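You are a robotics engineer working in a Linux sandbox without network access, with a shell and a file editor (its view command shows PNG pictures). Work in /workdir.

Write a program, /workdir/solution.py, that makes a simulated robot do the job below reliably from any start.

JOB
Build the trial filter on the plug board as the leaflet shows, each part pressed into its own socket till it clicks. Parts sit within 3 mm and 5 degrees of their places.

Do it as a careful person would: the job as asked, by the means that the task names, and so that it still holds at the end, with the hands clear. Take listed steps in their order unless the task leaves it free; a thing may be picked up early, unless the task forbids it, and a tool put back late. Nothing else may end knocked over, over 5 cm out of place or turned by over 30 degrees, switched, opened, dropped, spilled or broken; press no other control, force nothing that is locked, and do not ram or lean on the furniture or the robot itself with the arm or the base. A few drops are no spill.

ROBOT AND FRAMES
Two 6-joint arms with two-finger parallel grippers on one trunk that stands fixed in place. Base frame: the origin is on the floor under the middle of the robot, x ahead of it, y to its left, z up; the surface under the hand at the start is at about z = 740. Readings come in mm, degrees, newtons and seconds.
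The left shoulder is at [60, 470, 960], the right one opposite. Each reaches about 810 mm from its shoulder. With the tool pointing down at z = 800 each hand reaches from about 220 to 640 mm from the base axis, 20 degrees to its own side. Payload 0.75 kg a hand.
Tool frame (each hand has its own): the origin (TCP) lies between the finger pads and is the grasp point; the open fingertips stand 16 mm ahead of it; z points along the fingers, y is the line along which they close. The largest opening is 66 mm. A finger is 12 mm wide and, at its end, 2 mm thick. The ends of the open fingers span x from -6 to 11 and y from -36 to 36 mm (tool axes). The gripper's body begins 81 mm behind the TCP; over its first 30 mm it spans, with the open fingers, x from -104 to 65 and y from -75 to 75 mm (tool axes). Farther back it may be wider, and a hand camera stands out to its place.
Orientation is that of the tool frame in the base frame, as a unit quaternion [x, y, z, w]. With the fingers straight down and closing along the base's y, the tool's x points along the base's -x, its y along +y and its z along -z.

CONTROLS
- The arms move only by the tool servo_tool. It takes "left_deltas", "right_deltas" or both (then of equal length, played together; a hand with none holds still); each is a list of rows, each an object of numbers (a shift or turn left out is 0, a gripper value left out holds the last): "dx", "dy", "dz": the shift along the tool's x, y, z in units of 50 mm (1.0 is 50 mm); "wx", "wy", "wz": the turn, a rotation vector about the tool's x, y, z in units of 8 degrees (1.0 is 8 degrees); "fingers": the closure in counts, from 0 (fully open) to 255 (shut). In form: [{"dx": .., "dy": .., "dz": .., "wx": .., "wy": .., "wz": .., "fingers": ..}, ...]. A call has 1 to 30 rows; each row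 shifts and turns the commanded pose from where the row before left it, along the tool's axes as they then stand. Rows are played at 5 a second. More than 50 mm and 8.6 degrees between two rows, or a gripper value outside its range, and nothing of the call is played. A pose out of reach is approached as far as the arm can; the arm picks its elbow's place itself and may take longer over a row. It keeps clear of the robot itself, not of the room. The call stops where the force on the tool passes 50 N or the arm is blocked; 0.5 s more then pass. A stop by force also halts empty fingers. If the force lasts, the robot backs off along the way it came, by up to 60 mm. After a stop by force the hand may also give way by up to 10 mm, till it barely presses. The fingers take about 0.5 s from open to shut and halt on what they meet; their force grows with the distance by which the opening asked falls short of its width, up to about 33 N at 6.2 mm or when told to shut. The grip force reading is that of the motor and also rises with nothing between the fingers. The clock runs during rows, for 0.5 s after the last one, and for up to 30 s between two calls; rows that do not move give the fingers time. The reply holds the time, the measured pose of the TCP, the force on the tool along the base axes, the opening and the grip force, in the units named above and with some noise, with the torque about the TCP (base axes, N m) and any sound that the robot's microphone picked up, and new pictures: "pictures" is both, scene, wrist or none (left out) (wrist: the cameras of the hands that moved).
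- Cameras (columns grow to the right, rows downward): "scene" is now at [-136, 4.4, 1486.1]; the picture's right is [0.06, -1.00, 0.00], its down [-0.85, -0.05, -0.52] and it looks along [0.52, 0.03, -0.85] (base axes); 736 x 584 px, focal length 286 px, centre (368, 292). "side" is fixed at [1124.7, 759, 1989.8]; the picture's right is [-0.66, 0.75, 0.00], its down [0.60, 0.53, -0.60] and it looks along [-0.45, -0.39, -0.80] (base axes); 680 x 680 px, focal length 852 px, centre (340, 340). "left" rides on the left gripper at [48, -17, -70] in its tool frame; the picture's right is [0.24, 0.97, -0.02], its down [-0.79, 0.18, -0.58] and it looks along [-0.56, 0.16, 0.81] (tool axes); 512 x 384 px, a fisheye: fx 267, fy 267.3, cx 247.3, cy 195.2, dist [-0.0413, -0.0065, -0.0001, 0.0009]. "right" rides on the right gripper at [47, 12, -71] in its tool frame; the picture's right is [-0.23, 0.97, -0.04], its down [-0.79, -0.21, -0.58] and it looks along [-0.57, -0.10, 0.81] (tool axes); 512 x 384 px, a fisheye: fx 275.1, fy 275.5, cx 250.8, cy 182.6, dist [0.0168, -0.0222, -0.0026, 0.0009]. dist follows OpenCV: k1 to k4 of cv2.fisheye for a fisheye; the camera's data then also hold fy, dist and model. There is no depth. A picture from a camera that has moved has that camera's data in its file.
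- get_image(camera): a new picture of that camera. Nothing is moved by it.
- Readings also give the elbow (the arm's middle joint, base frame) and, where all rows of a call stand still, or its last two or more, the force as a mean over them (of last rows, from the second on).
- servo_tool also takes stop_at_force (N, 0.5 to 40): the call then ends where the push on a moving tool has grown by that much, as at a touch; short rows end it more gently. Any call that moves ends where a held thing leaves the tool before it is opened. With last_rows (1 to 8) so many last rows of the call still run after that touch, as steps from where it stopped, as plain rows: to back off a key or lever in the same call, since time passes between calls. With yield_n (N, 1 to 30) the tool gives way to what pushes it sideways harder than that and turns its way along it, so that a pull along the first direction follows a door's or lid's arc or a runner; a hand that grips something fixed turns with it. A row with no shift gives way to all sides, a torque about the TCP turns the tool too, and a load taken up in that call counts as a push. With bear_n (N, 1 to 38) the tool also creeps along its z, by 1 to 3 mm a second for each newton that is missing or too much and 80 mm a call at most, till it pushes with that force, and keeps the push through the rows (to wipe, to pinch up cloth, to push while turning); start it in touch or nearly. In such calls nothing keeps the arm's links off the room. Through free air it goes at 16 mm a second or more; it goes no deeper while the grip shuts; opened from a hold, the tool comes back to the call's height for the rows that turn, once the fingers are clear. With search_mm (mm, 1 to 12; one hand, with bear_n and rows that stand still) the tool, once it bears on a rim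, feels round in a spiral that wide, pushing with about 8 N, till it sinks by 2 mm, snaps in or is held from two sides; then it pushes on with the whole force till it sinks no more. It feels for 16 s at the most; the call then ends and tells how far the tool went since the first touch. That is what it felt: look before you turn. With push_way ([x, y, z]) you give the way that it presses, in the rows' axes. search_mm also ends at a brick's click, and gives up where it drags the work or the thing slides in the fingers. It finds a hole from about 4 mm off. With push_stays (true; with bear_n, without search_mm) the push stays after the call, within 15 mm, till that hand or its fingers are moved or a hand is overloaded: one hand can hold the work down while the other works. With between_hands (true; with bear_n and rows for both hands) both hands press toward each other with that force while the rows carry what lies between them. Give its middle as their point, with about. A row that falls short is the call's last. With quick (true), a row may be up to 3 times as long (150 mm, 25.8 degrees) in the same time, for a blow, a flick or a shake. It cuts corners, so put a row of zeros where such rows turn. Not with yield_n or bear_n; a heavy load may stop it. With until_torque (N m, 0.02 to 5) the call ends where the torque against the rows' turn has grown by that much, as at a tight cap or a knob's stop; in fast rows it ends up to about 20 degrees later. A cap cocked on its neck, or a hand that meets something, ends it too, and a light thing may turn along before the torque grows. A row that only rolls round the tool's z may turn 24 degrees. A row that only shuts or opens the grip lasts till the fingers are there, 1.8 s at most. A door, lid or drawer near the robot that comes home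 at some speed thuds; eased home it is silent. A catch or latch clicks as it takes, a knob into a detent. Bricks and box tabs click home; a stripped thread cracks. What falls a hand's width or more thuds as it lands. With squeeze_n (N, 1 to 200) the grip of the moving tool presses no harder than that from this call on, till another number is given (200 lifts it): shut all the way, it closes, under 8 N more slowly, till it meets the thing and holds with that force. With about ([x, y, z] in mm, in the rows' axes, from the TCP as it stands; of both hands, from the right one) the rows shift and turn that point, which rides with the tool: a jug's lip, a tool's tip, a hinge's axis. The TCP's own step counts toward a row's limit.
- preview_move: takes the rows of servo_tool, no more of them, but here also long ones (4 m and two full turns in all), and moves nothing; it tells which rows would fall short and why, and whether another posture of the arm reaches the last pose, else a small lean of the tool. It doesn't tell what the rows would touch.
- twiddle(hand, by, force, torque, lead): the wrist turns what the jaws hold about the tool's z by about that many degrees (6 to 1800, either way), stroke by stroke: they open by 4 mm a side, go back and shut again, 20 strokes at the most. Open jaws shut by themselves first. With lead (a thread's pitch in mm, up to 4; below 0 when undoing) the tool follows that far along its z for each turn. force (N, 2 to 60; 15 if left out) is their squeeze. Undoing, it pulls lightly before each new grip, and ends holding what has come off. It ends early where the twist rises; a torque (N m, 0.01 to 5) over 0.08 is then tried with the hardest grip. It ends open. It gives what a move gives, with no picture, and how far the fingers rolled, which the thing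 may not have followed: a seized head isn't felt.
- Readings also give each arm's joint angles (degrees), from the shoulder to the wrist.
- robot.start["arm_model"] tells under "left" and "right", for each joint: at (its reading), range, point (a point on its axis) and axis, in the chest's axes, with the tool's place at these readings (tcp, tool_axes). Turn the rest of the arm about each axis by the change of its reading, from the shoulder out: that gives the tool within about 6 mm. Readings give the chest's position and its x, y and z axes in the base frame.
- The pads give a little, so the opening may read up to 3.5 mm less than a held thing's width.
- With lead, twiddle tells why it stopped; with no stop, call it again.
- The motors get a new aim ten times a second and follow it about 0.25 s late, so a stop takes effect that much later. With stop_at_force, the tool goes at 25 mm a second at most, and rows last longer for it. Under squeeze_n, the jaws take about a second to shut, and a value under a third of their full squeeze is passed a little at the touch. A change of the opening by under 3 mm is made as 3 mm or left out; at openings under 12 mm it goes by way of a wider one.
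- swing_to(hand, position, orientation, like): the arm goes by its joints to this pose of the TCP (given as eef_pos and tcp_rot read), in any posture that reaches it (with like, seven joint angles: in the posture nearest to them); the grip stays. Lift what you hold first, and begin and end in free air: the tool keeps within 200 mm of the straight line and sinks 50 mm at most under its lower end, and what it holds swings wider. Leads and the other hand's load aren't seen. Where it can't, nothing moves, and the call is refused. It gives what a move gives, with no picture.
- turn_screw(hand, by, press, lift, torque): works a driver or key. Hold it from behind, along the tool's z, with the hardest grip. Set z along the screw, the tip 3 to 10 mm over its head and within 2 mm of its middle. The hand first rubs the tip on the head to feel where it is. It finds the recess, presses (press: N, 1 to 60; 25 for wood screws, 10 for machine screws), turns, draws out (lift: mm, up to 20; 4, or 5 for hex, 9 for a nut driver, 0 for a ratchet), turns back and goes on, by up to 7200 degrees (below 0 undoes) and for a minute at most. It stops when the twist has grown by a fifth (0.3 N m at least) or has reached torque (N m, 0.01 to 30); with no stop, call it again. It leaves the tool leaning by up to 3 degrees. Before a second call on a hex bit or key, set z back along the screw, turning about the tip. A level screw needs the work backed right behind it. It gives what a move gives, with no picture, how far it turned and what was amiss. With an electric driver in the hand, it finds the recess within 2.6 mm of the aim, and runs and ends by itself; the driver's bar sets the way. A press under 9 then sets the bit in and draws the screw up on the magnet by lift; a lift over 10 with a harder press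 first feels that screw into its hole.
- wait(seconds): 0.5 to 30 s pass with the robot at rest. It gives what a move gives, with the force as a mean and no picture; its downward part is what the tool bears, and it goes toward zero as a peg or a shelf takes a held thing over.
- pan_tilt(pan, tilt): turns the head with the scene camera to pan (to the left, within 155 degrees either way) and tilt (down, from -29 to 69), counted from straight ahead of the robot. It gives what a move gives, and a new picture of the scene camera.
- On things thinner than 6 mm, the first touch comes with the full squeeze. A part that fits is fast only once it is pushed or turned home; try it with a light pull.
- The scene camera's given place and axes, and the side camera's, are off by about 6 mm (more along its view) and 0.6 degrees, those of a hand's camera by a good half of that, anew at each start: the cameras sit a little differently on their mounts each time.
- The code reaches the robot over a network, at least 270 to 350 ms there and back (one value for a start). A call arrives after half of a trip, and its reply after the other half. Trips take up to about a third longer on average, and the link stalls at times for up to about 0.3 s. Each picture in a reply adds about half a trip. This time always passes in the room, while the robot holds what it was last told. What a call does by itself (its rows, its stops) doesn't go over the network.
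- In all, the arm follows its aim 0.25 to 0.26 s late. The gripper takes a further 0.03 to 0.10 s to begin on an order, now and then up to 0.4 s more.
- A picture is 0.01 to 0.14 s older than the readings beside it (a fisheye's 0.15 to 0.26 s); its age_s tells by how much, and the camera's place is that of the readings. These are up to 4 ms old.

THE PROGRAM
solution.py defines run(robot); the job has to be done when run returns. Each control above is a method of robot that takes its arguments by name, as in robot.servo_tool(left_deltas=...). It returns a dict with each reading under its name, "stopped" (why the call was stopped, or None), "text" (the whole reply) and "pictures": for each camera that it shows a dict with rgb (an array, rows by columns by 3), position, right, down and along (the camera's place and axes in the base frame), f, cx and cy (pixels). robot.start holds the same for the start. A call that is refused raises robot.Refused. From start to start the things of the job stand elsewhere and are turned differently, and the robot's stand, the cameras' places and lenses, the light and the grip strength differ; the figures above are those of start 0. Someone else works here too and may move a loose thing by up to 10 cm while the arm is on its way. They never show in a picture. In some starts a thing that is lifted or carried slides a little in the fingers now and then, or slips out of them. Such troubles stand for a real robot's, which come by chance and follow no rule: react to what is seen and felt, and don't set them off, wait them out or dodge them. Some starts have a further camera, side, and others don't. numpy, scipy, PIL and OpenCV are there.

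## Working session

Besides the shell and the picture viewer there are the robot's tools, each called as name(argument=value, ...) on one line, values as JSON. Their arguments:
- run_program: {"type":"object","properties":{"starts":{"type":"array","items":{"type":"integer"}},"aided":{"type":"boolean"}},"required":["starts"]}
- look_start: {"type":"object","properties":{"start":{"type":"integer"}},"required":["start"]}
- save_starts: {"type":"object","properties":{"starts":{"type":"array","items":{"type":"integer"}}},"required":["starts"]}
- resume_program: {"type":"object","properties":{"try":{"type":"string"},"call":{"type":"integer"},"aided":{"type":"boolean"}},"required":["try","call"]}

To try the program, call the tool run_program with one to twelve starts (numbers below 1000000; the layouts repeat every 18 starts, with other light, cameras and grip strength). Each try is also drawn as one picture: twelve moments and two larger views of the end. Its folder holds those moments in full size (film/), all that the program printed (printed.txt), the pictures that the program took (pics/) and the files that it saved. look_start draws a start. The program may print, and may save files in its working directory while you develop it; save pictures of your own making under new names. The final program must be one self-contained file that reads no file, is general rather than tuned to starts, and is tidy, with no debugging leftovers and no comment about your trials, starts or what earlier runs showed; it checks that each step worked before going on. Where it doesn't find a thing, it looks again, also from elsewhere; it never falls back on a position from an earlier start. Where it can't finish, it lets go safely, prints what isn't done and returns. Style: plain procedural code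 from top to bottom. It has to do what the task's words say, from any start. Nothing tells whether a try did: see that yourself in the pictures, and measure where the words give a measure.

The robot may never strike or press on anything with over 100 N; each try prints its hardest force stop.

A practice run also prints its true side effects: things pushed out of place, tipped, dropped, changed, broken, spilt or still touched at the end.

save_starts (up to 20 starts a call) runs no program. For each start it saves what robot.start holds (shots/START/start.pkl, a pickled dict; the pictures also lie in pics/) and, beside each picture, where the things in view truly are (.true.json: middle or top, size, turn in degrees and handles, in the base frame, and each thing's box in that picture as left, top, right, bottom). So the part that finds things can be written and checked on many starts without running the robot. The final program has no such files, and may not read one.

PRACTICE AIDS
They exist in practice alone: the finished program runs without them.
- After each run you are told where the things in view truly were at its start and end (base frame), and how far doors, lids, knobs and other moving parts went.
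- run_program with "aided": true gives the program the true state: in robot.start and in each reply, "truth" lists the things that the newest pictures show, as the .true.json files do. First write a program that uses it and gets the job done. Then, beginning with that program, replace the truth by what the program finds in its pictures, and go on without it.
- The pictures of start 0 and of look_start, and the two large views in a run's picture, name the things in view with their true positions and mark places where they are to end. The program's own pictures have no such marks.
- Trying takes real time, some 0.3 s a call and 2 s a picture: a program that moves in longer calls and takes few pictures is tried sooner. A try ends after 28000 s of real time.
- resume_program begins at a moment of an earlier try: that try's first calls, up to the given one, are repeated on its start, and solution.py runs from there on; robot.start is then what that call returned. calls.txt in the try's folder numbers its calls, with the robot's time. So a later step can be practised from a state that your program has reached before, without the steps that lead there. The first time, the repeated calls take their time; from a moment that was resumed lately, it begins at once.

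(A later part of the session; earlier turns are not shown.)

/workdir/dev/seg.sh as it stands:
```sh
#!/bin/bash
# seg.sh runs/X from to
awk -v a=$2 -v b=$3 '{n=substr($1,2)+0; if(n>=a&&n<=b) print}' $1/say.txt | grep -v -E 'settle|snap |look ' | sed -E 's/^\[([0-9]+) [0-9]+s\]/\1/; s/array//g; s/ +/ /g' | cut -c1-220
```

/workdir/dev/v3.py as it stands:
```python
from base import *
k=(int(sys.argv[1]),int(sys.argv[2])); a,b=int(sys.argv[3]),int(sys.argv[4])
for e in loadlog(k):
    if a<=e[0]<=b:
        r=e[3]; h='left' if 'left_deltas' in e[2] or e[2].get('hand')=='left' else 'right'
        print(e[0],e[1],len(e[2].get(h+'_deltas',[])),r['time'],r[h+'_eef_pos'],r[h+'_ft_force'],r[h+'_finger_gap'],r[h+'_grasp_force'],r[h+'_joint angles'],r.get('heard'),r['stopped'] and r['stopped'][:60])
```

```bash
cd /workdir && cat src/f_move.py src/g_plan.py
```

```text
# ---------------------------------------------------------------- moving soft joints exactly

def weight_torques(arm, joints):
    """The torques (N m) that the arm's own weight puts on its joints."""
    tool, points, axes = chain(arm, joints)
    torques = np.zeros(6)
    for newtons, middle, count in ((7.7, 0.32 * points[1] + 0.68 * points[2], 2),
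                                   (7.2, 0.38 * points[2] + 0.62 * points[3], 3),
                                   (6.9, apply(tool, (-20, 0, -100)), 6)):
        lever = middle - points[:count]
        torques[:count] += newtons / 1000 * (axes[:count, 1] * lever[:, 0] - axes[:count, 0] * lever[:, 1])
    return torques


def drag_terms(arm, joints, ways):
    torques = weight_torques(arm, joints)
    return np.stack([-torques, ways, ways * np.abs(torques)], 1)


def lead(arm, joints, ways):
    """How far the aim must lie ahead of joints that turn these ways (0: at rest, with no pull)."""
    return np.radians(np.sum(drag_terms(arm, joints, ways) * arm.drag, 1))


def learn_drag(arm, which):
    terms = drag_terms(arm, arm.joints, arm.ways)
    surprise = np.degrees(arm.aim - arm.joints - lead(arm, arm.joints, arm.ways))
    for joint in np.flatnonzero(which):
        spread = arm.drag_scatter[joint] @ terms[joint]
        variance = terms[joint] @ spread + 0.2 ** 2
        if surprise[joint] ** 2 < 16 * variance:
            arm.drag[joint] += spread * surprise[joint] / variance
            arm.drag_scatter[joint] -= 0.7 * np.outer(spread, spread) / variance


def take_readings(job, reply):
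    job.clicked |= any(sound in str(reply.get("heard")) for sound in ("snap", "click"))
    for arm in job.arms:
        angles = np.radians(np.delete(reply[arm.name + "_joint angles"], 2))
        arm.joints = angles
        for _ in range(2):
            tool, points, axes = chain(arm, arm.joints)
            scale = np.array([8, 8, 8, 900, 900, 900])
            slope = np.vstack([scale[:, None] * levers(points, axes, tool[:3, 3]), 1200 * np.eye(6)])
            miss = np.r_[scale * offset(read_tool(reply, arm.name), tool), 1200 * (angles - arm.joints)]
            arm.joints = arm.joints + np.linalg.lstsq(slope, miss, rcond=None)[0]
        arm.gap = reply[arm.name + "_finger_gap"]
        arm.force = arm.base[:3, :3] @ reply[arm.name + "_ft_force"]
        arm.moment = arm.base[:3, :3] @ reply[arm.name + "_moment"] * 1000
    return reply


def servo_row(before, after):
    step = inverse(before) @ after
    values = np.r_[step[:3, 3] / 50, np.degrees(rotation_vector(step)) / 8]
    return dict(zip(("dx", "dy", "dz", "wx", "wy", "wz"), np.where(np.abs(values) > 1e-9, values, 0).tolist()))


def play(job, arm, aims, gap=None, **options):
    """Gives the joints one aim after another, five a second, and the fingers an opening."""
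    aims = [*np.linspace(arm.aim, aims[0], int(np.abs(aims[0] - arm.aim).sum() / 0.2) + 2)[1:-1], *aims]
    for first in range(0, len(aims), 30):
        batch = aims[first:first + 30]
        tools = [forward(arm, joints) for joints in [arm.aim, *batch]]
        rows = [servo_row(a, b) for a, b in zip(tools, tools[1:])]
        if gap is not None:
            rows[0]["fingers"] = int(np.clip(round(255 * (1 - gap / WIDE_OPEN)), 0, 255))
        if np.any(np.array([apart(a, b) for a, b in zip(tools, tools[1:])]) > (48, 8.2)):
            options = dict(options, quick=True)
        reply = take_readings(job, job.robot.servo_tool(**{arm.name + "_deltas": rows}, **options))
        arm.aim = batch[-1]
        if reply["stopped"] or "out of reach" in reply["text"]:
            arm.dropped |= "left the tool" in reply["text"]
            for either in job.arms:
                either.aim, either.adrift = either.joints, True
            break
    return reply


def pin_aim(job, arm):
    """Gives the arm an aim that is known exactly, which it isn't at the start or after a stop."""
    aim = arm.joints + lead(arm, arm.joints, np.zeros(6))
    tool = forward(arm, aim)
    try:
        reply = job.robot.swing_to(hand=arm.name, position=tool[:3, 3].tolist(),
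                                   orientation=Rotation.from_matrix(tool[:3, :3]).as_quat().tolist(),
                                   like=np.insert(np.degrees(aim), 2, 0).tolist())
    except job.robot.Refused:
        say("pin refused")
        return
    take_readings(job, reply)
    arm.aim, arm.adrift = aim, False


def subdivided(path, step):
    return np.concatenate([path[:1]] + [np.linspace(a, b, int(np.abs((b - a) * (1, 1, 1, 0.5, 0.5, 0.3)).max() / step) + 2)[1:]
                                        for a, b in zip(path, path[1:])])


def pace(arm, path, stride):
    """Spreads rows along a path of joint angles, at most a stride (mm) apart, gently at both ends."""
    fine = subdivided(path, 0.06)
    tools = [forward(arm, joints) for joints in fine]
    lengths = np.array([apart(a, b) for a, b in zip(tools, tools[1:])]) * (1, 4.2)
    lengths = np.maximum(lengths.max(1), 3 * np.degrees(np.abs(np.diff(fine, axis=0)).max(1)))
    marks = np.r_[0, np.cumsum(lengths + 1e-9)]
    count = 0
    while True:
        count += 1
        index = np.arange(count)
        steps = np.minimum(stride, np.minimum(15 + 25 * index, 2 + 7 * (count - 1 - index) ** 1.6))
        if steps.sum() >= marks[-1]:
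            break
    wanted = np.cumsum(steps) * marks[-1] / steps.sum()
    return list(np.stack([np.interp(wanted, marks, column) for column in fine.T], 1))


def follow(job, arm, path, stride=70, rest=1, free=True, **options):
    """Takes the joints through these angles, aiming ahead of them by their sag and friction."""
    if arm.adrift:
        pin_aim(job, arm)
    aims, turned, anchor = [], np.zeros(6), arm.joints
    for joints in pace(arm, [arm.joints, *path], stride):
        moves = np.abs(joints - anchor) > np.radians(0.07)
        ways = np.where(moves, np.sign(joints - anchor), arm.ways)
        turned = np.where(ways == arm.ways, turned, 0) + moves * np.abs(joints - anchor)
        anchor, arm.ways = np.where(moves, joints, anchor), ways
        aims.append(joints + lead(arm, joints, ways))
    reply = play(job, arm, aims + aims[-1:] * rest, **options)
    if free and rest and not arm.adrift:
        learn_drag(arm, turned > np.radians(0.8))
    return reply


def line_to(arm, tool, start=None):
    """Joint angles along the straight line to a pose of the tool."""
    start = tool_at(arm) if start is None else start
    distance, angle = apart(start, tool)
    count = int(max(distance / 12, angle / 5)) + 1
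    return [joints_for(arm, between(start, tool, (k + 1) / count)) for k in range(count)]


def miss_of(arm, tool, point):
    """How far a point that rides with the tool is from where this pose would put it."""
    return apply(tool_at(arm), point) - apply(tool, point)


def settle(job, arm, tool, limits, axes=np.eye(3), point=(0, 0, 12), tries=7):
    """Corrects the aim till a point of the tool is within limits (mm, along these axes) of its place."""
    goal = joints_for(arm, tool)
    for _ in range(tries):
        miss = miss_of(arm, tool, point) @ axes
        say("   settle", miss, np.degrees(arm.joints - goal) * 10)
        if np.linalg.norm(miss / limits) < 1 and apart(tool_at(arm), tool)[1] < 1.5:
            return True
        short = goal - arm.joints
        short *= np.abs(short) > np.radians([0.05, 0.1, 0.1, 0.15, 0.12, 0.4])
        ways = np.where(short != 0, np.sign(short), arm.ways)
        aim = np.where(ways == arm.ways, arm.aim + 0.8 * short, goal + lead(arm, goal, 0.85 * ways))
        arm.ways = ways
        if play(job, arm, [0.15 * arm.aim + 0.85 * aim, aim])["stopped"]:
            return False
    return np.linalg.norm(miss_of(arm, tool, point) @ axes / limits) < 1.6


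def snap(job, arm, reply=None):
    """A picture of the hand's camera with its true pose; the board in it improves the arm's model."""
    picture = (reply or job.robot.get_image(camera=arm.name))["pictures"][arm.name]
    camera, known, count = camera_over_board(picture, tool_at(arm) @ arm.mount, rough=len(arm.views) < 5)
    say("   snap", arm.name, picture["call"], count, offset(camera, tool_at(arm) @ arm.mount) * [1, 1, 1, 57, 57, 57])
    if count:
        scatter = np.linalg.inv(known + doubt(30, 10)) + np.linalg.inv(doubt(0.1, 0.03))
        arm.views.append((arm.joints, camera, scatter))
        calibrate(arm, 3 if len(arm.views) < 12 else 1)
    reckoned = tool_at(arm) @ arm.mount
    picture["pose"] = nudged(reckoned, np.linalg.solve(known + doubt(0.5, 0.12), known @ offset(camera, reckoned)))
    picture["tool"] = picture["pose"] @ inverse(arm.mount)
    picture["gap"], picture["matches"] = arm.gap, count
    develop(job, picture)
    note("snap", hand=arm.name, pose=picture["pose"], tool=picture["tool"], gap=arm.gap, matches=count, tools=[tool_at(a) for a in job.arms], gaps=[a.gap for a in job.arms], jobmat=job.mat)
    return picture


# ---------------------------------------------------------------- where a hand can safely be

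JOINT_ROOM = np.radians([(-120, -50, 20, -170, 8, -173), (130, 69.6, 160, 170, 114, 173)])
JOINT_EASE = np.radians([2, 0.8, 4, 4, 4, 3])
PARKED = np.radians([-10, -10, 100, 0, 90, 0])
# Costs grow steeply near limits and obstacles; a touch counts as 1. Nothing costlier than this is tried.
TOO_COSTLY = 12.0


def box_round(frame, solid, margin=0.0):
    low, high = solid.min(0), solid.max(0)
    return frame @ pose(place=(low + high) / 2), (high - low) / 2 + margin


def part_boxes(kind, frame):
    return [box_round(frame, solid) for solid in [np.concatenate(PINS), *solids_of(kind)[2:]]]


def obstacles(job, but=None):
    """Boxes round the bench, the robot's stand and the parts that no hand holds, but one."""
    here, stand = np.eye(4), job.arms[0].base
    boxes = [box_round(here, block((-1500, 1500), (-900, 900), (-400, TABLE - 2))),
             box_round(here, block((-1500, 1500), (440, 900), (-400, 900))),
             box_round(here, block(BOARD_BOX[:2], BOARD_BOX[2:], (-400, -2))),
             box_round(stand, block((-400, 188), (-900, 900), (0, 854))),
             box_round(job.leaflet @ pose(turn(X, -26)), block((-210, 210), (0, 200), (-50, 310)), 8)]
    boxes += [box_round(here, block((side * 620, side * 1500), (-900, 900), (-400, 60))) for side in (-1, 1)]
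    boxes += [box_round(stand, arm.shoulder + block((-100, 100), (-100, 100), (-400, 60))) for arm in job.arms]
    boxes += [box_round(rack, block((-0.5, 0.5), (-0.5, 0.5), (-9, 1)) * RACK_SIZE, 1) for rack in job.racks]
    for part in job.parts:
        if part is not but and part.frame is not None and all(arm.part is not part for arm in job.arms):
            boxes += part_boxes(part.kind, part.frame)
    return boxes


def hand_balls(arm, gap):
    """Balls (x, y, z, radius) that fill the fingers, their rail, the cameras and the wrist, in the tool's frame."""
    balls = []
    for z in (14.7, 12, 8.5, 4, -2, -9, -18, -28, -39, -50, -62):
        low, high, thick = (np.interp(z, FINGER[:, 0], column) for column in FINGER.T[1:])
        balls += [(x, side * (gap + thick) / 2, z, thick / 2) for x in (low + thick / 2, high - thick / 2) for side in (-1, 1)]
    balls += [(x, y, -86, 17) for x in (-10, 10) for y in range(-63, 64, 21)]
    balls += [(x, y, z, 14) for x, z in ((-55, -120), (-73, -113), (-90, -106), (-95, -118), (-85, -128))
              for y in (-13, 13)]
    balls += [(54, arm.stated_mount[1, 3], -79, 19), (40, 0, -105, 22), (0, 0, -125, 38), (0, 0, -165, 42), (0, 0, -205, 48)]
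    return np.array(balls, np.float32)


def part_balls(kind):
    return np.array([(x, 0, z, 8.5) for x in (-9.5, 9.5) for z in np.linspace(-7, top_of(kind) - 8, 5)], np.float32)


def risk(boxes, frames, balls):
    """How near these balls come to the boxes, for each of these poses."""
    points = (balls[:, :3] @ frames[:, :3, :3].transpose(0, 2, 1) + frames[:, None, :3, 3]).astype(np.float32)
    low, high = (points - balls[:, 3:]).min(1) - 8, (points + balls[:, 3:]).max(1) + 8
    costs = np.zeros(len(frames))
    for frame, half in boxes:
        middle, extent = frame[:3, 3], np.abs(frame[:3, :3]) @ half
        near = np.all((low < middle + extent) & (high > middle - extent), 1)
        local = np.abs(frame[:3, :3].T.astype(np.float32) @ (points[near] - middle.astype(np.float32)).reshape(-1, 3).T)
        local -= half[:, None]
        distance = np.sqrt(np.sum(np.maximum(local, 0) ** 2, 0)) + np.minimum(local.max(0), 0)
        clearance = (distance.reshape(-1, len(balls)) - balls[:, 3]).min(1)
        costs[near] += np.exp(-np.maximum(clearance, -15) / 1.6) * (1 + np.maximum(-15 - clearance, 0))
    return costs


def strain(joints):
    room = np.minimum(joints - JOINT_ROOM[0], JOINT_ROOM[1] - joints)
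    return np.exp(np.minimum(-room / JOINT_EASE, 20)).sum(-1) + TOO_COSTLY * np.any(room < 0, -1)


def hand_costs(arm, boxes, tools, gap, rise=50.0):
    """What speaks against bringing the hand straight down to each of these poses."""
    costs = np.full(len(tools), np.inf)
    able = np.flatnonzero(tools[:, 2, 2] < -0.3)
    if len(able):
        low, high = joints_for(arm, tools[able]), joints_for(arm, shifted(tools[able], rise * Z))
        costs[able] = np.maximum(strain(low), strain(high)) + (np.abs(high - low).max(1) / 0.9) ** 4
        able = costs < TOO_COSTLY
        costs[able] += risk(boxes, tools[able], hand_balls(arm, gap))
    return costs


def viewpoints(job, arm, place, distance):
    """Joint angles at which the hand's camera looks down at a place, the camera's places, and what speaks against each."""
    slants = [(0, 0)] + [(slant, angle) for slant in (12, 24, 36, 48) for angle in range(0, 360, 30)]
    hold = pose(turn(X, 8)) @ inverse(arm.mount)
    tools = np.array([pose(turn(turn(Z, angle) @ X, slant) @ turn(Z, spin) @ turn(X, 180), place)
                      for slant, angle in slants for spin in range(0, 360, 20)]) @ pose(place=-distance * Z) @ hold
    boxes = [(frame, half + 12) for frame, half in obstacles(job)]
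    costs = hand_costs(arm, boxes, tools, WIDE_OPEN, rise=0) + (np.repeat(slants, 18, 0)[:, 0] / 45) ** 2
    return joints_for(arm, tools), (tools @ arm.mount)[:, :3, 3], costs


def route(job, arm, start, goal, gap):
    """Joint angles that lead from start to goal, with the arm raised as far as the things on the way need."""
    balls = hand_balls(arm, gap)
    if arm.part:
        load = part_balls(arm.part.kind)
        balls = np.r_[balls, np.c_[apply(arm.hold, load[:, :3]), load[:, 3]]]
    balls[:, 3] += min(16, 60 * np.abs(goal - start).max())
    boxes, lift = obstacles(job), np.radians([0, -1, 0, 0, 0, 0])
    best = (np.inf, None)
    for first in (0, 4, 10, 22):
        for last in (0, 4, 10, 22):
            path = [start, start + first * lift, goal + last * lift, goal]
            tools = np.array([tool_at(arm, joints) for joints in subdivided(path, 0.04)])
            costs = risk(boxes, tools, balls)
            excess = np.log1p(costs.max()) - np.log1p(max(costs[0], costs[-1]))
            best = min(best, (10 * excess + np.log1p(costs).sum() / 50 + (first + last) / 100, path[1:]), key=first_of)
            if best[0] < 0.03:
                return best[1]
    return best[1]


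# ---------------------------------------------------------------- choosing grips

FLIPS = np.array([np.eye(4), pose(turn(Z, 180))])
# The point between the pads that holds a part, in the tool's frame.
PINCH = np.array([2.5, 0, 10])


def grips(kind):
    """Ways to hold a part: the tool's poses in the part's frame, the widths held, and what speaks against each."""
    middle, top, component = min(SHAPES[kind][0] - 7, 14), top_of(kind), SHAPES[kind][1]
    holds = [(X, Z, WIDTH, middle, 0), (Y, Z, THICKNESS, middle, 0.2), (Z, Y, top, top / 2, 0.5 if component is None else 1.3),
             (X, Z, np.ptp(np.array(PINS)[..., 0]), -9, 2.5)]
    if component is not None:
        holds.append((X, Z, np.ptp(component[:, 0]), component[:, 2].mean(), 2.5))
    found = []
    for across, start, width, height, cost in holds:
        for angle in range(0, 360, 4):
            ahead = turn(across, angle) @ start
            found += [(pose(np.array([np.cross(way, ahead), way, ahead]).T, height * Z) @ pose(place=-PINCH), width, cost)
                      for way in (across, -across)]
    return [np.array(values) for values in zip(*found)]


GRIPS = {kind: grips(kind) for kind in SHAPES}


def grip_costs(arm, boxes, tools, widths, play):
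    """What speaks against these poses of the hand, each open by some play more than a width."""
    costs = np.zeros(len(tools))
    for width in set(widths):
        costs[widths == width] = hand_costs(arm, boxes, tools[widths == width], min(width + play, WIDE_OPEN))
    return costs


def plugging_costs(arm, boxes, kind, seat):
    """For each grip, what speaks against plugging the part in with it; the camera should see both pins."""
    frames, widths, own = GRIPS[kind]
    costs = np.min([grip_costs(arm, boxes, seat @ flip @ frames, widths, 3) for flip in FLIPS], 0)
    eyes = (frames @ arm.stated_mount)[:, :3, 3]
    costs += np.where(np.abs(eyes[:, 1]) > 60, ((eyes[:, 2] - 52) / 40) ** 4, 1.5)
    return costs + 0.3 * (1 + frames[:, 2, 2]) + TOO_COSTLY * ((frames[:, 2, 2] > -0.5) | (own > 0.2))


def picks(arm, boxes, part):
    """The ways to pick a part up, best first: (cost, grip's number, tool's pose, opening, whether it is square)."""
    frames, widths, own = GRIPS[part.kind]
    boxes = boxes + [box_round(part.frame, solid, -1) for solid in (*PINS, plug(part.kind, -1.5))]
    found = []
    for lean in (0, -8, 8, -16, 16):
        askew = part.frame @ frames @ pose(turn(X, lean), PINCH) @ pose(place=-PINCH)
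        for play, rise, back, extra in ((12, 0, 0, 0), (6, 0, 0, 0.3), (8, 4, 0, 0.6), (4, 5, 0, 1.5), (10, 3, 8, 2.5)):
            tools = shifted(askew, rise * Z - back * askew[:, :3, 2] * (1, 1, 0))
            costs = grip_costs(arm, boxes, tools, widths, play) + own + extra + (lean / 14) ** 2
            found += [(costs[k] + 0.2 * (1 + tools[k, 2, 2]), k, tools[k], widths[k] + play, not lean and not rise)
                      for k in np.flatnonzero(costs < TOO_COSTLY)]
    return sorted(found, key=first_of)


def resting_places(job, boxes, kind):
    """Free poses to lay a part down in, and what speaks against each."""
    mat = level_grid((-520, 521, -160, 160), 52, TABLE).reshape(-1, 3)
    mat = mat[~within(BOARD_BOX, mat, 45) & ~on_rack(job, mat, 35)]
    places = np.r_[block(np.arange(-180, 181, 20), (-108, -90, -60, -30, 0), (0,)), mat]
    rests = np.repeat([[centred(kind, turn(Z, angle) @ LYING, THICKNESS / 2 * Z) for angle in range(0, 360, 15)]],
                      len(places), 0)
    rests[..., :3, 3] += places[:, None]
    rests = rests.reshape(-1, 4, 4)
    costs = risk(boxes, shifted(rests, 12 * Z), part_balls(kind) + (0, 0, 0, 6)) + 0.2 * (rests[:, 2, 3] < 0)
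    return rests[costs < 1], costs[costs < 1]


def onward_costs(job, boxes, kind, rests, seat):
    """What speaks against going on from each resting place to the socket."""
    frames, widths, _ = GRIPS[kind]
    plugging = [plugging_costs(arm, boxes, kind, seat) + TOO_COSTLY * ((frames[:, 1, 2] > -0.5) | (widths != WIDTH))
                for arm in job.arms]
    costs = 3 + np.min(plugging) + np.linalg.norm(rests[:, :2, 3] - (0, -110), axis=1) / 300
    for arm, values in zip(job.arms, plugging):
        for k in [k for k in np.argsort(values)[:8] if values[k] < TOO_COSTLY]:
            costs = np.minimum(costs, values[k] + hand_costs(arm, boxes, rests @ frames[k], WIDTH + 16))
    return costs


def best_rest(arm, boxes, rests, values, grip, width, limit=TOO_COSTLY):
    """The cost and the pose of the best resting place that this grip reaches, if it is below a limit."""
    best, order = (limit, None), np.argsort(values)
    for first in range(0, len(rests), 300):
        batch = order[first:first + 300]
        if values[batch[0]] > best[0] - 0.05:
            break
        ends = (rests[batch, None] @ FLIPS).reshape(-1, 4, 4)
        costs = hand_costs(arm, boxes, ends @ grip, width + 12) + np.repeat(values[batch], 2)
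        best = min(best, (costs.min(), ends[costs.argmin()]), key=first_of)
    return best


def first_moves(job, boxes, part):
    """All ways to pick a part up, as moves that lead nowhere yet."""
    moves = []
    for arm in job.arms:
        for cost, k, tool, opening, square in picks(arm, boxes, part):
            cost += sum(1.0 for failed in part.failures if np.all(np.array(apart(failed, tool)) < (12, 20)))
            moves.append(SimpleNamespace(part=part, arm=arm, grip=k, tool=tool, width=GRIPS[part.kind][1][k],
                                         opening=opening, square=square, picking=cost, cost=np.inf, rest=None))
    return moves


def cheapest(moves):
    return min((move for move in moves if move and move.cost < TOO_COSTLY), key=lambda move: move.cost, default=None)


def move_to_rest(boxes, moves, rests, values, best=None):
    """The best of these moves that ends at a resting place, unless another best one is cheaper."""
    tried = set()
    for move in sorted(moves, key=lambda move: move.picking):
        sort = (move.arm.name, move.grip // 8, move.grip % 2)
        if sort not in tried:
            tried.add(sort)
            cost, rest = best_rest(move.arm, boxes, rests, values + move.picking + 0.5, GRIPS[move.part.kind][0][move.grip],
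                                   move.width, best.cost if best else TOO_COSTLY)
            if rest is not None:
                best = SimpleNamespace(**dict(vars(move), cost=cost, rest=rest))
    return best


def plan_move(job, part, seat):
    """The best next move with a part: into its socket, or to a rest where it can be gripped for that."""
    boxes = obstacles(job, but=part)
    moves = first_moves(job, boxes, part)
    plugging = {arm.name: plugging_costs(arm, boxes, part.kind, seat) for arm in job.arms}
    for move in moves:
        move.cost = move.picking + plugging[move.arm.name][move.grip] + (0 if move.square else 3)
    best = cheapest(moves)
    if best and best.cost < 0.7:
        return best
    rests, values = resting_places(job, boxes, part.kind)
    values += onward_costs(job, boxes, part.kind, rests, seat) + min(0.4 * part.detours, 3)
    return move_to_rest(boxes, moves, rests, values, best)


def plan_aside(job, part, seat):
    """The best move that takes a part out of the way, off the board and far from where it is."""
    boxes = obstacles(job, but=part)
    rests, values = resting_places(job, [(frame, half + (15, 15, 0)) for frame, half in boxes], part.kind)
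    far = np.all([np.linalg.norm(rests[:, :2, 3] - frame[:2, 3], axis=1) > 130 for frame in (part.frame, seat)], 0)
    far &= rests[:, 2, 3] < 0
    return move_to_rest(boxes, first_moves(job, boxes, part), rests[far], values[far] + (rests[far, 1, 3] + 160) / 600)


def socket_order(job):
    """The leaflet's steps in turn, from the back row forward, so that no part is in the way of a later one."""
    def rank(index):
        step, _, _, y, angle = SOCKETS[index]
        return step, 0 if angle else -y

    def cost(index):
        boxes = fixed + [box for other in left if other != index for box in part_boxes(SOCKETS[other][1], SEATS[other])]
        slanted = GRIPS[SOCKETS[index][1]][0][:, 1, 2] < -0.6
        return min(plugging_costs(arm, boxes, SOCKETS[index][1], SEATS[index])[slanted].min() for arm in job.arms)

    fixed = obstacles(SimpleNamespace(**dict(vars(job), parts=[])))
    left, order = list(range(len(SOCKETS))), []
    while left:
        last = min((index for index in left if rank(index) == max(map(rank, left))), key=cost)
        say("order", last, SOCKETS[last], cost(last))
        left.remove(last)
        order.insert(0, last)
    return order
```

```bash
cd /workdir && cat src/h_look.py src/i_hands.py src/j_job.py dev/wrap.py dev/e20.py
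```

```text
# ---------------------------------------------------------------- going about and looking

def travel(job, arm, goal, then=(), **options):
    """Takes an arm through free air to these joint angles and on along a path; the other arm makes way."""
    for other in job.arms:
        if other is not arm and goal is not PARKED and np.abs(other.joints - PARKED).max() > 0.2:
            travel(job, other, PARKED)
    path = route(job, arm, arm.joints, goal, max(arm.gap, options.get("gap", 0)))
    return follow(job, arm, [*path, *then], stride=45 if arm.part else 70, **options)


def look_from(job, arm, joints):
    return snap(job, arm, travel(job, arm, joints, rest=2, pictures="wrist", gap=WIDE_OPEN))


def look_at(job, place, distance, arms=None, near=None, unlike=()):
    """A picture of a place from above, by the arm that can do it best, from elsewhere than some other pictures."""
    best = (np.inf, None, None)
    for arm in arms or job.arms:
        joints, eyes, costs = viewpoints(job, arm, place, distance)
        costs += 0.2 * np.linalg.norm((joints - (arm.joints if near is None else near))[:, 3:], axis=1)
        costs += 0.3 * (np.abs(arm.joints - PARKED).max() < 0.2)
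        for picture in unlike:
            costs += 2 * np.exp(-np.sum((eyes - picture["pose"][:3, 3]) ** 2, 1) / (0.4 * distance) ** 2)
        best = min(best, (costs.min(), arm, joints[costs.argmin()]), key=first_of)
    say("look", place, distance, best[0], best[1] and best[1].name)
    return look_from(job, *best[1:]) if best[0] < TOO_COSTLY else None


def learn_arm(job, arm):
    """Learns an arm's true geometry from views of the board in many postures. Tells whether that worked."""
    visited = []
    for distance in (330, 300, 260, 220, 280, 200, 260, 220, 300, 240, 330, 200):
        joints, _, costs = viewpoints(job, arm, np.array([arm.side * 140, -45, 0]), distance)
        if visited:
            costs -= 0.8 * np.linalg.norm((joints[:, None] - visited) * (2, 2, 2, 2, 2, 1), axis=2).min(1).clip(0, 1.5)
        costs += strain(1.08 * joints) + 0.1 * np.linalg.norm(joints - arm.joints, axis=1)
        if costs.min() > TOO_COSTLY or len(arm.views) >= 8:
            break
        visited.append(joints[costs.argmin()])
        job.pictures.append(look_from(job, arm, visited[-1]))
    say("zero", len(visited), len(arm.views), np.degrees(arm.zero), arm.mount[:3, 3])
    return len(arm.views) >= 6


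def get_bearings(job):
    """Finds the board with the head's camera and then with the hands'. Tells whether that worked."""
    for arm in job.arms:
        follow(job, arm, [PARKED])
    for pan, tilt in ((0, 58), (20, 50), (-20, 66)):
        board, match = find_board(job.robot.pan_tilt(pan=pan, tilt=tilt)["pictures"]["scene"], ROUGH_BOARD_HEIGHT)
        say("board", board[:3, 3], match)
        for arm in job.arms:
            arm.base = arm.stated_base = inverse(board)
            arm.views, arm.zero, arm.mount = [], np.zeros(6), arm.stated_mount
        if match > 0.3 and all(learn_arm(job, arm) for arm in job.arms):
            return True
    return False


def survey(job):
    """Looks over the whole bench, each time from elsewhere, and finds the racks, the leaflet and the loose parts."""
    places = [(side * x, y, TABLE) for side in (1, -1) for x, y in
              ((100, -165), (290, -150), (470, -140), (470, 30), (450, 200), (280, 190), (280, 20), (95, 135), (110, -20))]
    earlier = job.pictures if job.racks else []
    job.pictures = [picture for picture in (look_at(job, np.array(place), 250, unlike=earlier) for place in places) if picture]
    job.mat = np.median([p["mat"] - p["pads"] for p in job.pictures if p["pads"] is not None] or [job.mat], 0)
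    for picture in job.pictures:
        develop(job, picture)
    find_furniture(job, job.pictures)
    loose = [part for part in job.parts if not part.seated]
    taken = [middle_of(part.kind, part.frame) for part in job.parts if part.seated]
    for part, (score, frame) in zip(loose, sightings(job, job.pictures, [part.kind for part in loose], taken)):
        part.frame, part.inspected = frame, False
        say("survey", part.kind, score, frame is not None and frame[:3, 3])
    note("arms", arms=[{k: v for k, v in vars(a).items() if k != "lens"} for a in job.arms], parts=[vars(p) for p in job.parts], racks=job.racks, leaflet=job.leaflet)


def locate(job, move):
    """Looks closely at a part before a move and brings its pose up to date. Tells whether it is plainly there."""
    part = move.part
    place = middle_of(part.kind, part.frame)
    picture = look_at(job, place, 165, [move.arm], joints_for(move.arm, shifted(move.tool, 55 * Z)))
    if not picture:
        return False
    score, frame = refine_resting([picture], part.kind, part.frame)
    score, frame = max((score + 0.02, frame), sighting(job, [picture], part.kind, place, part.frame[2, :3]), key=first_of)
    say("locate", part.kind, float(score), frame is not None and offset(frame, part.frame) * [1, 1, 1, 57, 57, 57])
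    note("fit", what="locate", kind=part.kind, frame=part.frame if frame is None else frame, score=score)
    if score > 0.42:
        part.frame = frame
    return score > 0.42


def inspect(job, kind, place):
    """Looks closely at a place from three sides; the pose of the part there, after its score."""
    pictures = []
    for _ in range(3):
        pictures += filter(None, [look_at(job, place, 185, unlike=pictures)])
    score, frame = leaning(job, pictures, kind, place)
    say("search inspect", kind, float(score), frame is not None and (frame[:3, 3], frame[2, :3]))
    note("fit", what="inspect", kind=kind, frame=frame, score=score, place=place)
    return score, frame


def search(job, part):
    """Looks for a part round the place where it was, from several sides."""
    place, pictures, best = middle_of(part.kind, part.frame), [], (0.4, None)
    taken = [middle_of(other.kind, other.frame) for other in job.parts if other is not part and other.frame is not None]
    for distance in (240, 280, 330):
        pictures += filter(None, [look_at(job, place, distance, unlike=pictures)])
        score, frame = sightings(job, pictures[-1:], [part.kind], taken)[0]
        say("search", part.kind, float(score), frame is not None and frame[:3, 3])
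        note("fit", what="search", kind=part.kind, frame=frame, score=score, place=place, taken=taken)
        if frame is not None:
            best = max(best, inspect(job, part.kind, middle_of(part.kind, frame)), key=first_of)
        if best[0] > SURE:
            break
    part.frame, part.inspected = best[1], True


# ---------------------------------------------------------------- picking up, laying down and plugging in

# A plug's heights over the board at which its pins have found the holes, and at which they are well in.
SUNK, ENTERED = PIN_LENGTH - 2.8, PIN_LENGTH - 4.5
JOINT_FRICTION = 9.0  # newtons of a push that are lost in the joints


def rise(job, arm, height=55):
    follow(job, arm, line_to(arm, shifted(tool_at(arm), height * Z)), stride=30, rest=0, free=False)


def outward_axes(arm):
    """The level ways from an arm's shoulder toward its hand, and across that."""
    outward = unit((tool_at(arm)[:3, 3] - apply(arm.base, arm.shoulder)) * (1, 1, 0))
    return np.array([outward, np.cross(Z, outward)])


def against_skid(arm, tool, purpose):
    """This pose, shifted against the way in which the hand has lately strayed on its way down."""
    return shifted(tool, -arm.skids[purpose] @ outward_axes(arm))


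def learn_skid(arm, purpose, miss):
    arm.skids[purpose] = np.clip(arm.skids[purpose] + 0.3 * np.clip(outward_axes(arm) @ miss, -4, 4), -3.5, 3.5)


def set_fingers(job, arm, gap):
    play(job, arm, [arm.aim], gap=gap)


def open_up(job, arm):
    """Opens the fingers till they are as clear as can be of the part between them and of its neighbours."""
    boxes, tool = obstacles(job), tool_at(arm)[None]
    gaps = np.minimum(arm.gap + np.arange(7, 20, 2), WIDE_OPEN)
    set_fingers(job, arm, min(gaps, key=lambda gap: risk(boxes, tool, hand_balls(arm, gap))[0]))


def let_go(job, arm, frame):
    """Opens the hand, which leaves its part at this pose."""
    arm.part.frame, arm.part = frame, None
    open_up(job, arm)


def still_holds(job, arm):
    """Whether the part is still between the fingers; if not, it is taken to lie below them."""
    if arm.part and (arm.gap < 2 or arm.dropped):
        place = tool_at(arm)[:3, 3]
        say("DROPPED", place)
        arm.part.frame = centred(arm.part.kind, LYING, (*place[:2], ground(job, place) + THICKNESS / 2))
        arm.part.astray, arm.part = True, None
    return arm.part is not None


def pick(job, move):
    """Grips a part and lifts it. Tells whether it is in the hand."""
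    part, arm, tool = move.part, move.arm, move.tool
    near = shifted(tool, 26 * unit(Z - tool[2, 1] * tool[:3, 1]))
    over = shifted(near, 29 * Z)
    travel(job, arm, joints_for(arm, over), line_to(arm, near, over), gap=move.opening)
    if not arm.adrift:
        settle(job, arm, near, (1.5, min(2, 0.2 * (move.opening - move.width)), 2), tool[:3, :3])
    if not arm.adrift:
        follow(job, arm, line_to(arm, against_skid(arm, tool, "pick")), stride=10, free=False)
        learn_skid(arm, "pick", miss_of(arm, tool, PINCH))
    say("reached", miss_of(arm, tool, PINCH), arm.force)
    if not arm.adrift and 2 < miss_of(arm, tool, PINCH)[2] < (12 if arm.force[2] < 7 else 6):
        settle(job, arm, tool, (2.5, 2.5, 2), tries=3)
    if not arm.adrift and miss_of(arm, tool, PINCH)[2] < 6:
        set_fingers(job, arm, 0)
        say("shut", arm.gap, move.width, miss_of(arm, tool, PINCH))
        if 8 < arm.gap < min(move.width + 6, move.opening - 1.5):
            grip, seen = GRIPS[part.kind][0][move.grip], inverse(part.frame) @ tool_at(arm)
            error = inverse(grip @ pose(place=PINCH)) @ seen @ pose(place=PINCH)
            kept = pose(rotation(rotation_vector(error) * Y), PINCH + error[:3, 3] * (1, 0, 1)) @ pose(place=-PINCH)
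            arm.part, arm.hold, arm.width, arm.dropped = part, inverse(grip @ kept), arm.gap, False
            rise(job, arm, 60)
            return still_holds(job, arm)
        set_fingers(job, arm, max(move.opening, arm.gap + 4))
    say("PICK FAILED")
    part.failures.append(tool)
    part.astray = True
    rise(job, arm)
    return False


def lay_down(job, arm, rest):
    """Lays the held part down at a resting place, or with none back where it came from."""
    rest = arm.part.frame if rest is None else rest
    tool = rest @ inverse(arm.hold)
    over = shifted(tool, 50 * Z)
    travel(job, arm, joints_for(arm, over), line_to(arm, shifted(tool, 12 * Z), over))
    if still_holds(job, arm):
        follow(job, arm, line_to(arm, shifted(tool, -2 * Z)), stride=8, free=False)
        say("laid", miss_of(arm, tool, PINCH))
        arm.part.detours += 1
        let_go(job, arm, rest)
        rise(job, arm)


def put_away(job, arm, seat=None):
    """Lays the held part down at a free place, if possible one from which it can go on to its socket."""
    if still_holds(job, arm):
        boxes, kind = obstacles(job), arm.part.kind
        rests, values = resting_places(job, boxes, kind)
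        if seat is not None:
            values = values + np.minimum(onward_costs(job, boxes, kind, rests, seat), 5)
        lay_down(job, arm, best_rest(arm, boxes, rests, values, inverse(arm.hold), arm.gap)[1])


def see_held(job, arm, picture):
    """The held part's pose in the tool's frame, after its score."""
    expected = picture["tool"] @ arm.hold
    score, frame = held_pose(picture, arm.part.kind, expected)
    say("held", float(score), offset(inverse(picture["tool"]) @ frame @ pose(place=11 * Z), arm.hold @ pose(place=11 * Z)) * [1, 1, 1, 57, 57, 57])
    note("fit", what="held", kind=arm.part.kind, frame=frame, score=score, expected=expected)
    return score, inverse(tool_at(arm)) @ frame


def bear(job, arm, tool, forces):
    """Aims so that the hand, at this pose, pushes with one force after another."""
    joints = joints_for(arm, tool)
    lever = joint_levers(arm, joints, apply(tool, PINCH))[:3]
    arm.ways = np.zeros(6)
    aims = [joints + lead(arm, joints, arm.ways) + force @ lever / STIFFNESS for force in forces]
    play(job, arm, [*np.linspace(arm.aim, aims[0], 4)[1:-1], *aims])
    say("   bear", forces[-1], "miss", miss_of(arm, tool, PINCH), np.degrees(offset(tool_at(arm), tool)[3:]), "F", arm.force, arm.moment / 1000)
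    note("bear", hand=arm.name, aim=arm.aim, joints=arm.joints, force=arm.force, moment=arm.moment, levers=joint_levers(arm, arm.joints, tool_at(arm)[:3, 3]), lead=lead(arm, joints, np.zeros(6)))


def find_holes(job, arm, tool, tips):
    """Lowers the pins onto the board and feels round a little. Tells whether they sank."""
    aimed = against_skid(arm, tool, "plug")
    follow(job, arm, line_to(arm, shifted(aimed, 21 * Z)), stride=6, free=False)
    settle(job, arm, shifted(aimed, 20 * Z), (0.65, 0.65, 3.2), point=tips)
    say("hover", miss_of(arm, aimed, tips), arm.force, arm.skids["plug"])
    start = miss_of(arm, aimed, tips)
    follow(job, arm, line_to(arm, shifted(aimed, 6 * Z)), stride=4, free=False)
    say("down", miss_of(arm, tool, tips), arm.force)
    learn_skid(arm, "plug", 0.6 * (miss_of(arm, tool, tips) - start))
    for radius in (1.5, 3):
        if miss_of(arm, tool, tips)[2] < SUNK or arm.adrift:
            break
        middle = shifted(aimed, 6 * Z - 0.5 * miss_of(arm, tool, tips) * (1, 1, 0))
        circle = [joints_for(arm, shifted(middle, radius * turn(Z, angle) @ X)) for angle in range(0, 400, 30)]
        follow(job, arm, circle, stride=1.5, free=False)
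        say("circle", radius, miss_of(arm, tool, tips), arm.force)
    return miss_of(arm, tool, tips)[2] < SUNK and not arm.adrift


def rock(job, arm, tool, first, last):
    """Rocks the hand a little at this pose while its downward push goes from one force to another."""
    pushes = np.interp(range(8), (-1, 4), (first, last))
    bear(job, arm, tool, [3.5 * turn(Z, 60 * k) @ X - push * Z for k, push in enumerate(pushes)] + [-last * Z])


def ease_off(job, arm, tool):
    """Takes all push off the hand where it is. Tells how high it stands above this pose."""
    bear(job, arm, shifted(tool, miss_of(arm, tool, PINCH)), [0 * Z])
    return miss_of(arm, tool, PINCH)[2]


def press(job, arm, tool):
    """Pushes ever harder toward this pose till there is a click. Tells the height that is left."""
    side, push = 0.4 * miss_of(arm, tool, PINCH) * (1, 1, 0), JOINT_FRICTION + max(arm.force[2], 0)
    for force in (6, 15, 23, 29, 35):
        height = miss_of(arm, tool, PINCH)[2]
        if job.clicked or arm.adrift or (force > 25 and not 0 < height < ENTERED):
            break
        before, push = push, push + min(force - arm.force[2], 12)
        rock(job, arm, shifted(tool, side + max(height - 3, 0) * Z), min(before, push), push)
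        say("rock", force, miss_of(arm, tool, PINCH))
    return ease_off(job, arm, tool)


def press_from_above(job, arm, kind, seat, tool):
    """Presses with the fingertips on top of the plug, either side of its component. Tells the height that is left."""
    height, component = SHAPES[kind]
    tips = apply(tool, block(FINGER[-1, 1:3], (0,), FINGER[-1, :1]))
    lowest = np.average(tips, axis=0, weights=np.exp(tips[0, 2] - tips[:, 2]))
    tool = shifted(tool, apply(seat, height * Z) - lowest)
    follow(job, arm, line_to(arm, shifted(tool, 14 * Z)), stride=8, free=False)
    settle(job, arm, shifted(tool, 14 * Z), (0.8, 1.5, 3), seat[:3, :3])
    set_fingers(job, arm, 22 if component is None else min(max(22, np.ptp(component[:, 0]) + 0.5), 29))
    follow(job, arm, line_to(arm, shifted(tool, 3 * Z)), stride=4, free=False)
    say("ABOVE", miss_of(arm, tool, PINCH), arm.gap, arm.force)
    height = press(job, arm, tool)
    say("pressed from above", float(height), arm.gap, job.clicked)
    open_up(job, arm)
    return height


def leave_in_socket(job, arm, seat, tool):
    """Lets go of a part in its socket and, if it hasn't clicked yet, presses it home from above."""
    part = arm.part
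    let_go(job, arm, seat)
    for _ in range(2):
        if not job.clicked:
            press_from_above(job, arm, part.kind, seat, tool)
    rise(job, arm)
    part.seated, part.astray = job.clicked, not job.clicked
    say("SEATED" if part.seated else "NOT SEATED")


def plug_in(job, arm, seat):
    """Takes the held part to its socket and presses it in; where its pins don't enter, lays it down again."""
    part, boxes = arm.part, obstacles(job)
    seats = seat @ FLIPS
    seat = seats[hand_costs(arm, boxes, seats @ inverse(arm.hold), arm.gap + 4).argmin()]
    tool = seat @ inverse(arm.hold)
    over = shifted(tool, 70 * Z)
    reply = travel(job, arm, joints_for(arm, over), line_to(arm, shifted(tool, 28 * Z), over), rest=3, pictures="wrist")
    for aside in (0, 0, 0.9, -0.9, 1.8, -1.8):
        if not still_holds(job, arm):
            return
        score, hold = see_held(job, arm, snap(job, arm, reply))
        tool, tips = seat @ inverse(hold), apply(hold, -PIN_LENGTH * Z)
        if score < 0.5 or hand_costs(arm, boxes, tool[None], arm.gap, rise=25)[0] > TOO_COSTLY:
            break
        job.clicked = False
        if find_holes(job, arm, shifted(tool, aside * seat[:3, 1]), tips):
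            height = press(job, arm, tool)
            say("clicked" if job.clicked else "NO CLICK", float(height))
            if (job.clicked or height < ENTERED) and still_holds(job, arm):
                leave_in_socket(job, arm, seat, tool)
                return
        reply = follow(job, arm, line_to(arm, shifted(tool, 32 * Z)), stride=10, rest=3, free=False, pictures="wrist")
    rise(job, arm)
    put_away(job, arm, seat)
    part.astray = True


# ---------------------------------------------------------------- the job

def make_move(job, move, plan, seat):
    """Takes a close look at the part, plans the move anew and makes it; looks for the part if it gets away."""
    part = move.part
    if not part.inspected:
        part.astray = not locate(job, move)
        move = None if part.astray else plan(job, part, seat)
    part.inspected = False
    say("plan", move and (move.arm.name, int(move.grip), round(float(move.opening)), round(float(move.picking), 1), round(float(move.cost), 1), move.rest is not None and move.rest[:2, 3].round()))
    if move and pick(job, move):
        if move.rest is None:
            plug_in(job, move.arm, seat)
        else:
            lay_down(job, move.arm, move.rest)
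    if part.astray:
        part.astray = False
        search(job, part)


def clear_away(job, parts, seat):
    """Takes the first of these parts that a hand can get at out of the way. Tells whether there was one."""
    for part in parts:
        move = plan_aside(job, part, seat)
        say("CLEAR", part.kind, bool(move))
        if move:
            make_move(job, move, plan_aside, seat)
            return True
    return False


def loose_parts(job):
    return [part for part in job.parts if not part.seated and part.frame is not None]


def neighbours(job, frames, reach):
    """The loose parts within reach of any of these poses, nearest first."""
    gaps = [(min(np.linalg.norm((middle_of(part.kind, part.frame) - frame[:3, 3])[:2]) for frame in frames), part)
            for part in loose_parts(job)]
    return [part for gap, part in sorted(gaps, key=first_of) if gap < reach]


def fill_socket(job, index):
    """Moves parts till this socket holds its own. Tells whether it does."""
    kind, seat = SOCKETS[index][1], SEATS[index]
    say("=====", index, kind)
    surveys = 0
    for _ in range(14):
        wanted = [part for part in loose_parts(job) if part.kind == kind]
        on_board = [part for part in wanted if within(BOARD_BOX, middle_of(kind, part.frame))]
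        move = cheapest(plan_move(job, part, seat) for part in on_board) or cheapest(
            plan_move(job, part, seat) for part in wanted)
        note("state", index=index, parts=[dict(vars(p)) for p in job.parts])
        if move:
            if not clear_away(job, [part for part in neighbours(job, [seat], 50) if part is not move.part and part.frame[2, 3] > -8], seat):
                make_move(job, move, plan_move, seat)
            if move.part.seated:
                return True
            continue
        near = neighbours(job, [seat] + [part.frame for part in wanted], 110) if wanted and surveys else []
        if not clear_away(job, [part for part in near if part.kind != kind], seat):
            if surveys == 2:
                break
            say("CHECK survey again")
            surveys += 1
            survey(job)
    say("RESULT", index, False)
    return False


def build_filter(job):
    """Fills the sockets of each of the leaflet's steps, and begins a step only when the one before is complete."""
    order = socket_order(job)
    for step in sorted({socket[0] for socket in SOCKETS}):
        sockets = [index for index in order if SOCKETS[index][0] == step]
        for index in 2 * sockets:
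            if index not in job.filled and fill_socket(job, index):
                job.filled.add(index)
        if not job.filled.issuperset(sockets):
            break


def withdraw(job):
    """Lays down what a hand may still hold and takes both hands clear of the bench."""
    for arm in job.arms:
        put_away(job, arm)
        travel(job, arm, PARKED)


def run(robot):
    parts = [SimpleNamespace(kind=kind, frame=None, seated=False, astray=False, inspected=False, detours=0,
                             failures=[]) for _, kind, *_ in SOCKETS]
    job = SimpleNamespace(robot=robot, arms=[new_arm(robot.start, name) for name in HANDS], parts=parts, filled=set(),
                          racks=[], leaflet=pose(place=(0, 100, TABLE)), pictures=[], clicked=False,
                          mat=np.array([-0.35, -0.2, -0.55]))
    try:
        if get_bearings(job):
            survey(job)
            build_filter(job)
        else:
            print("The plug board wasn't found.")
    except robot.Refused as refusal:
        print("The robot refused a move:", refusal)
    withdraw(job)
    for index, (step, kind, x, y, _) in enumerate(SOCKETS):
        if index not in job.filled:
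            print(f"Not done: the {kind} of step {step} isn't in its socket at ({x}, {y}) mm on the board.")

# ======== DEV HARNESS
import pickle as _pk, time as _tm, traceback as _tb
class _Log:
    def __init__(s,robot):
        s._r=robot; s.start=robot.start; s.Refused=robot.Refused; s.n=0; s.f=open('log.pkl','wb'); s.t=0; s.np=0
        s._put('start',{},robot.start)
    def _put(s,name,kw,r):
        r2=dict(r); r2['pictures']={k:{a:b for a,b in p.items() if a!='rgb'} for k,p in r.get('pictures',{}).items()}
        for p in r.get('pictures',{}).values(): p['call']=s.n; s.np+=1
        s.t=r.get('time',s.t)
        _pk.dump((s.n,name,kw,r2,_tm.time()),s.f); s.f.flush()
    def __getattr__(s,name):
        def call(**kw):
            if s.t>globals().get('TIME_CAP',2600): raise RuntimeError('time cap')
            r=getattr(s._r,name)(**kw); s.n+=1; s._put(name,kw,r)
            x={k:v for k,v in r.items() if v and not k.startswith(('left_','right_','left joints','right joints','chest','head','pictures','text','time','taken','stops so far','stopped in'))}
            if x: say('!!',x)
            return r
        return call
_L=None
def note(tag,**kw):
    _pk.dump((_L.n,'note',tag,kw,_tm.time()),_L.f)
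def say(*a):
    with np.printoptions(precision=1,suppress=True,linewidth=200):
        open('say.txt','a').write(f'[{_L.n} {_L.t:.0f}s] '+' '.join(f'{x:.2f}' if isinstance(x,float) else str(x) for x in a)+'\n')
_run=run
def run(robot):
    global _L
    _L=_Log(robot); t=_tm.time()
    try: _run(_L)
    except Exception: print(_tb.format_exc()[-900:])
    print(f'calls {_L.n} pics {_L.np} real {_tm.time()-t:.0f}s cpu {_tm.process_time():.0f}s')

# ---- experiment: weak first press, and parts let go in mid-carry
TIME_CAP=3600
import random as _rd
_press0=press
def press(job,arm,tool):
    if arm.part and _rd.random()<0.45:
        say("WEAK")
        return ease_off(job,arm,tool)
    return _press0(job,arm,tool)
_follow0=follow
def follow(job,arm,path,stride=70,**kw):
    if arm.part and stride==45 and _rd.random()<0.11:
        fine=subdivided(np.array([arm.joints,*path]),0.05); n=max(2,int(len(fine)*_rd.uniform(0.05,0.9)))
        if within(BENCH_BOX,tool_at(arm,fine[n-1])[:3,3],-40):
            _follow0(job,arm,list(fine[1:n]),stride=45,rest=0)
            say("CHECK SLIP",arm.part.kind,tool_at(arm)[:3,3])
            set_fingers(job,arm,arm.gap+8); set_fingers(job,arm,0)
            return _follow0(job,arm,[arm.joints],**kw)
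    return _follow0(job,arm,path,stride=stride,**kw)
```

```bash
cd /workdir && dev/seg.sh runs/021_start38 290 335 | cut -c1-260; cd dev; python3 v3.py 021 38 305 325 | cut -c1-300
```

```text
293 locate neutral link 0.90 [-2.3 0.7 -0.1 0. -0. 0.1]
293 plan ('left', 72, 46, 0.3, 0.3, False)
297 reached [-3. -1.1 -0.4] [-7.8 -3.2 2.9]
298 shut 33.00 34.00 [-1.6 -1.1 -0.4]
300 CHECK SLIP neutral link [-24.9 -63.2 109.4]
303 DROPPED [-25.1 -63.7 108.8]
304 search neutral link 0.81 [ 46.6 -159.7 -8. ]
308 search inspect neutral link 0.80 (([ 47.1, -159.9, -8.1]), ([ 1., 0., -0.]))
308 plan ('right', 391, 36, 2.8, 4.9, ([-167., -120.]))
312 reached [-5.9 3.8 6.3] [ 0.4 -2.5 6.5]
316 shut 35.50 28.00 [-4.9 3.2 5.8]
317 !! {'right hand out of reach, approached as far as the arm can': "row 1 (row 1: the arm can't take that pose from this posture; short by 0.0 mm and 4.0 degrees)"}
317 PICK FAILED
320 !! {'heard': 'thud'}
320 search neutral link 0.00 False
321 search neutral link 0.00 False
322 search neutral link 0.00 False
322 CHECK survey again
305 servo_tool 9 733.7 [288.9, -70.0, 856.1] [-2.3, 9.6, -0.8] 65.6 0.1 [78.2, 55.7, 0.0, 45.7, -35.3, 80.6, -82.4] None None
306 servo_tool 17 738.3 [362.0, 523.5, 1065.5] [4.2, 0.5, 1.7] 65.6 0.1 [-10.2, -10.0, 0.0, 100.1, 0.2, 89.9, -0.7] None None
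307 servo_tool 14 741.9 [237.0, -131.0, 847.3] [-0.7, -3.0, 0.7] 66.0 0.1 [57.1, 29.6, 0.0, 92.9, 10.4, 79.2, -8.6] None None
308 servo_tool 9 744.8 [289.1, -147.2, 836.7] [-3.3, -3.7, 0.1] 66.0 0.0 [47.4, 40.6, 0.0, 79.6, 14.4, 93.3, -47.8] None None
309 servo_tool 13 749.7 [272.2, -88.9, 809.0] [0.0, 0.7, 1.3] 35.9 0.0 [46.8, 30.1, 0.0, 104.9, 43.3, 51.1, 48.6] None None
310 servo_tool 2 750.9 [272.4, -90.5, 808.0] [1.2, 0.5, 1.6] 35.9 0.1 [46.6, 30.1, 0.0, 105.1, 43.2, 51.1, 48.6] None None
311 servo_tool 2 752.2 [273.5, -92.5, 807.2] [0.0, -0.3, 0.8] 35.9 0.0 [46.4, 30.2, 0.0, 105.1, 42.9, 51.2, 48.6] None None
312 servo_tool 5 754.0 [278.7, -83.9, 788.2] [-2.5, -0.5, 6.5] 36.4 1.2 [46.5, 33.6, 0.0, 103.7, 45.5, 48.9, 45.9] None None
313 servo_tool 2 755.2 [278.6, -83.9, 787.9] [0.2, 0.6, 11.0] 36.6 2.0 [46.5, 33.6, 0.0, 103.7, 45.6, 48.8, 45.4] None None
314 servo_tool 2 756.5 [278.9, -84.0, 788.0] [3.2, 3.4, 13.9] 35.7 27.4 [46.5, 33.6, 0.0, 103.7, 45.6, 48.8, 45.5] None None
315 servo_tool 2 757.8 [278.3, -84.4, 787.8] [3.6, 7.7, 20.0] 35.7 26.8 [46.5, 33.6, 0.0, 103.8, 45.4, 48.8, 45.7] None None
316 servo_tool 1 758.8 [278.1, -84.8, 787.8] [3.4, 4.8, 21.1] 35.5 26.8 [46.5, 33.5, 0.0, 103.9, 45.3, 48.8, 45.8] None None
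317 servo_tool 1 761.2 [278.5, -84.4, 788.4] [1.3, 1.7, 0.3] 42.3 18.7 [46.5, 33.5, 0.0, 103.9, 45.5, 48.7, 45.6] None None
318 swing_to 0 762.2 [278.5, -84.3, 788.5] [-0.2, 0.4, -1.0] 42.3 18.5 [46.5, 33.5, 0.0, 103.9, 45.5, 48.7, 45.4] None None
319 servo_tool 5 764.1 [277.4, -85.3, 842.4] [-1.4, -0.1, -2.9] 42.3 18.7 [46.4, 26.4, 0.0, 103.3, 41.4, 54.6, 52.1] None None
320 servo_tool 7 766.4 [253.4, -72.6, 923.1] [2.7, 2.9, -1.0] 66.0 0.0 [44.5, 17.7, 0.0, 107.3, 57.1, 61.7, 53.6] thud None
321 servo_tool 10 769.9 [368.3, -123.1, 935.0] [0.3, 0.7, 0.3] 66.0 0.0 [24.9, 23.8, 0.0, 109.7, 81.5, 69.2, 71.7] None None
322 servo_tool 11 774.5 [169.7, -125.5, 989.2] [2.2, 2.5, 0.7] 66.0 0.1 [52.7, -13.9, 0.0, 133.7, 62.6, 43.4, 42.0] None None
323 servo_tool 10 778.2 [269.8, -84.8, 913.0] [-4.0, -2.1, -0.3] 66.0 0.0 [42.7, 22.7, 0.0, 99.4, 48.4, 70.4, 65.9] None None
324 servo_tool 11 781.6 [208.1, -317.3, 891.7] [3.8, 1.9, -1.3] 66.0 0.0 [26.8, -7.7, 0.0, 137.6, 22.4, 66.6, 13.7] None None
325 servo_tool 12 785.1 [244.7, -579.4, 873.1] [-2.5, 2.0, 0.3] 66.0 0.1 [-38.3, 18.3, 0.0, 118.3, 8.3, 90.3, -56.1] None None
```

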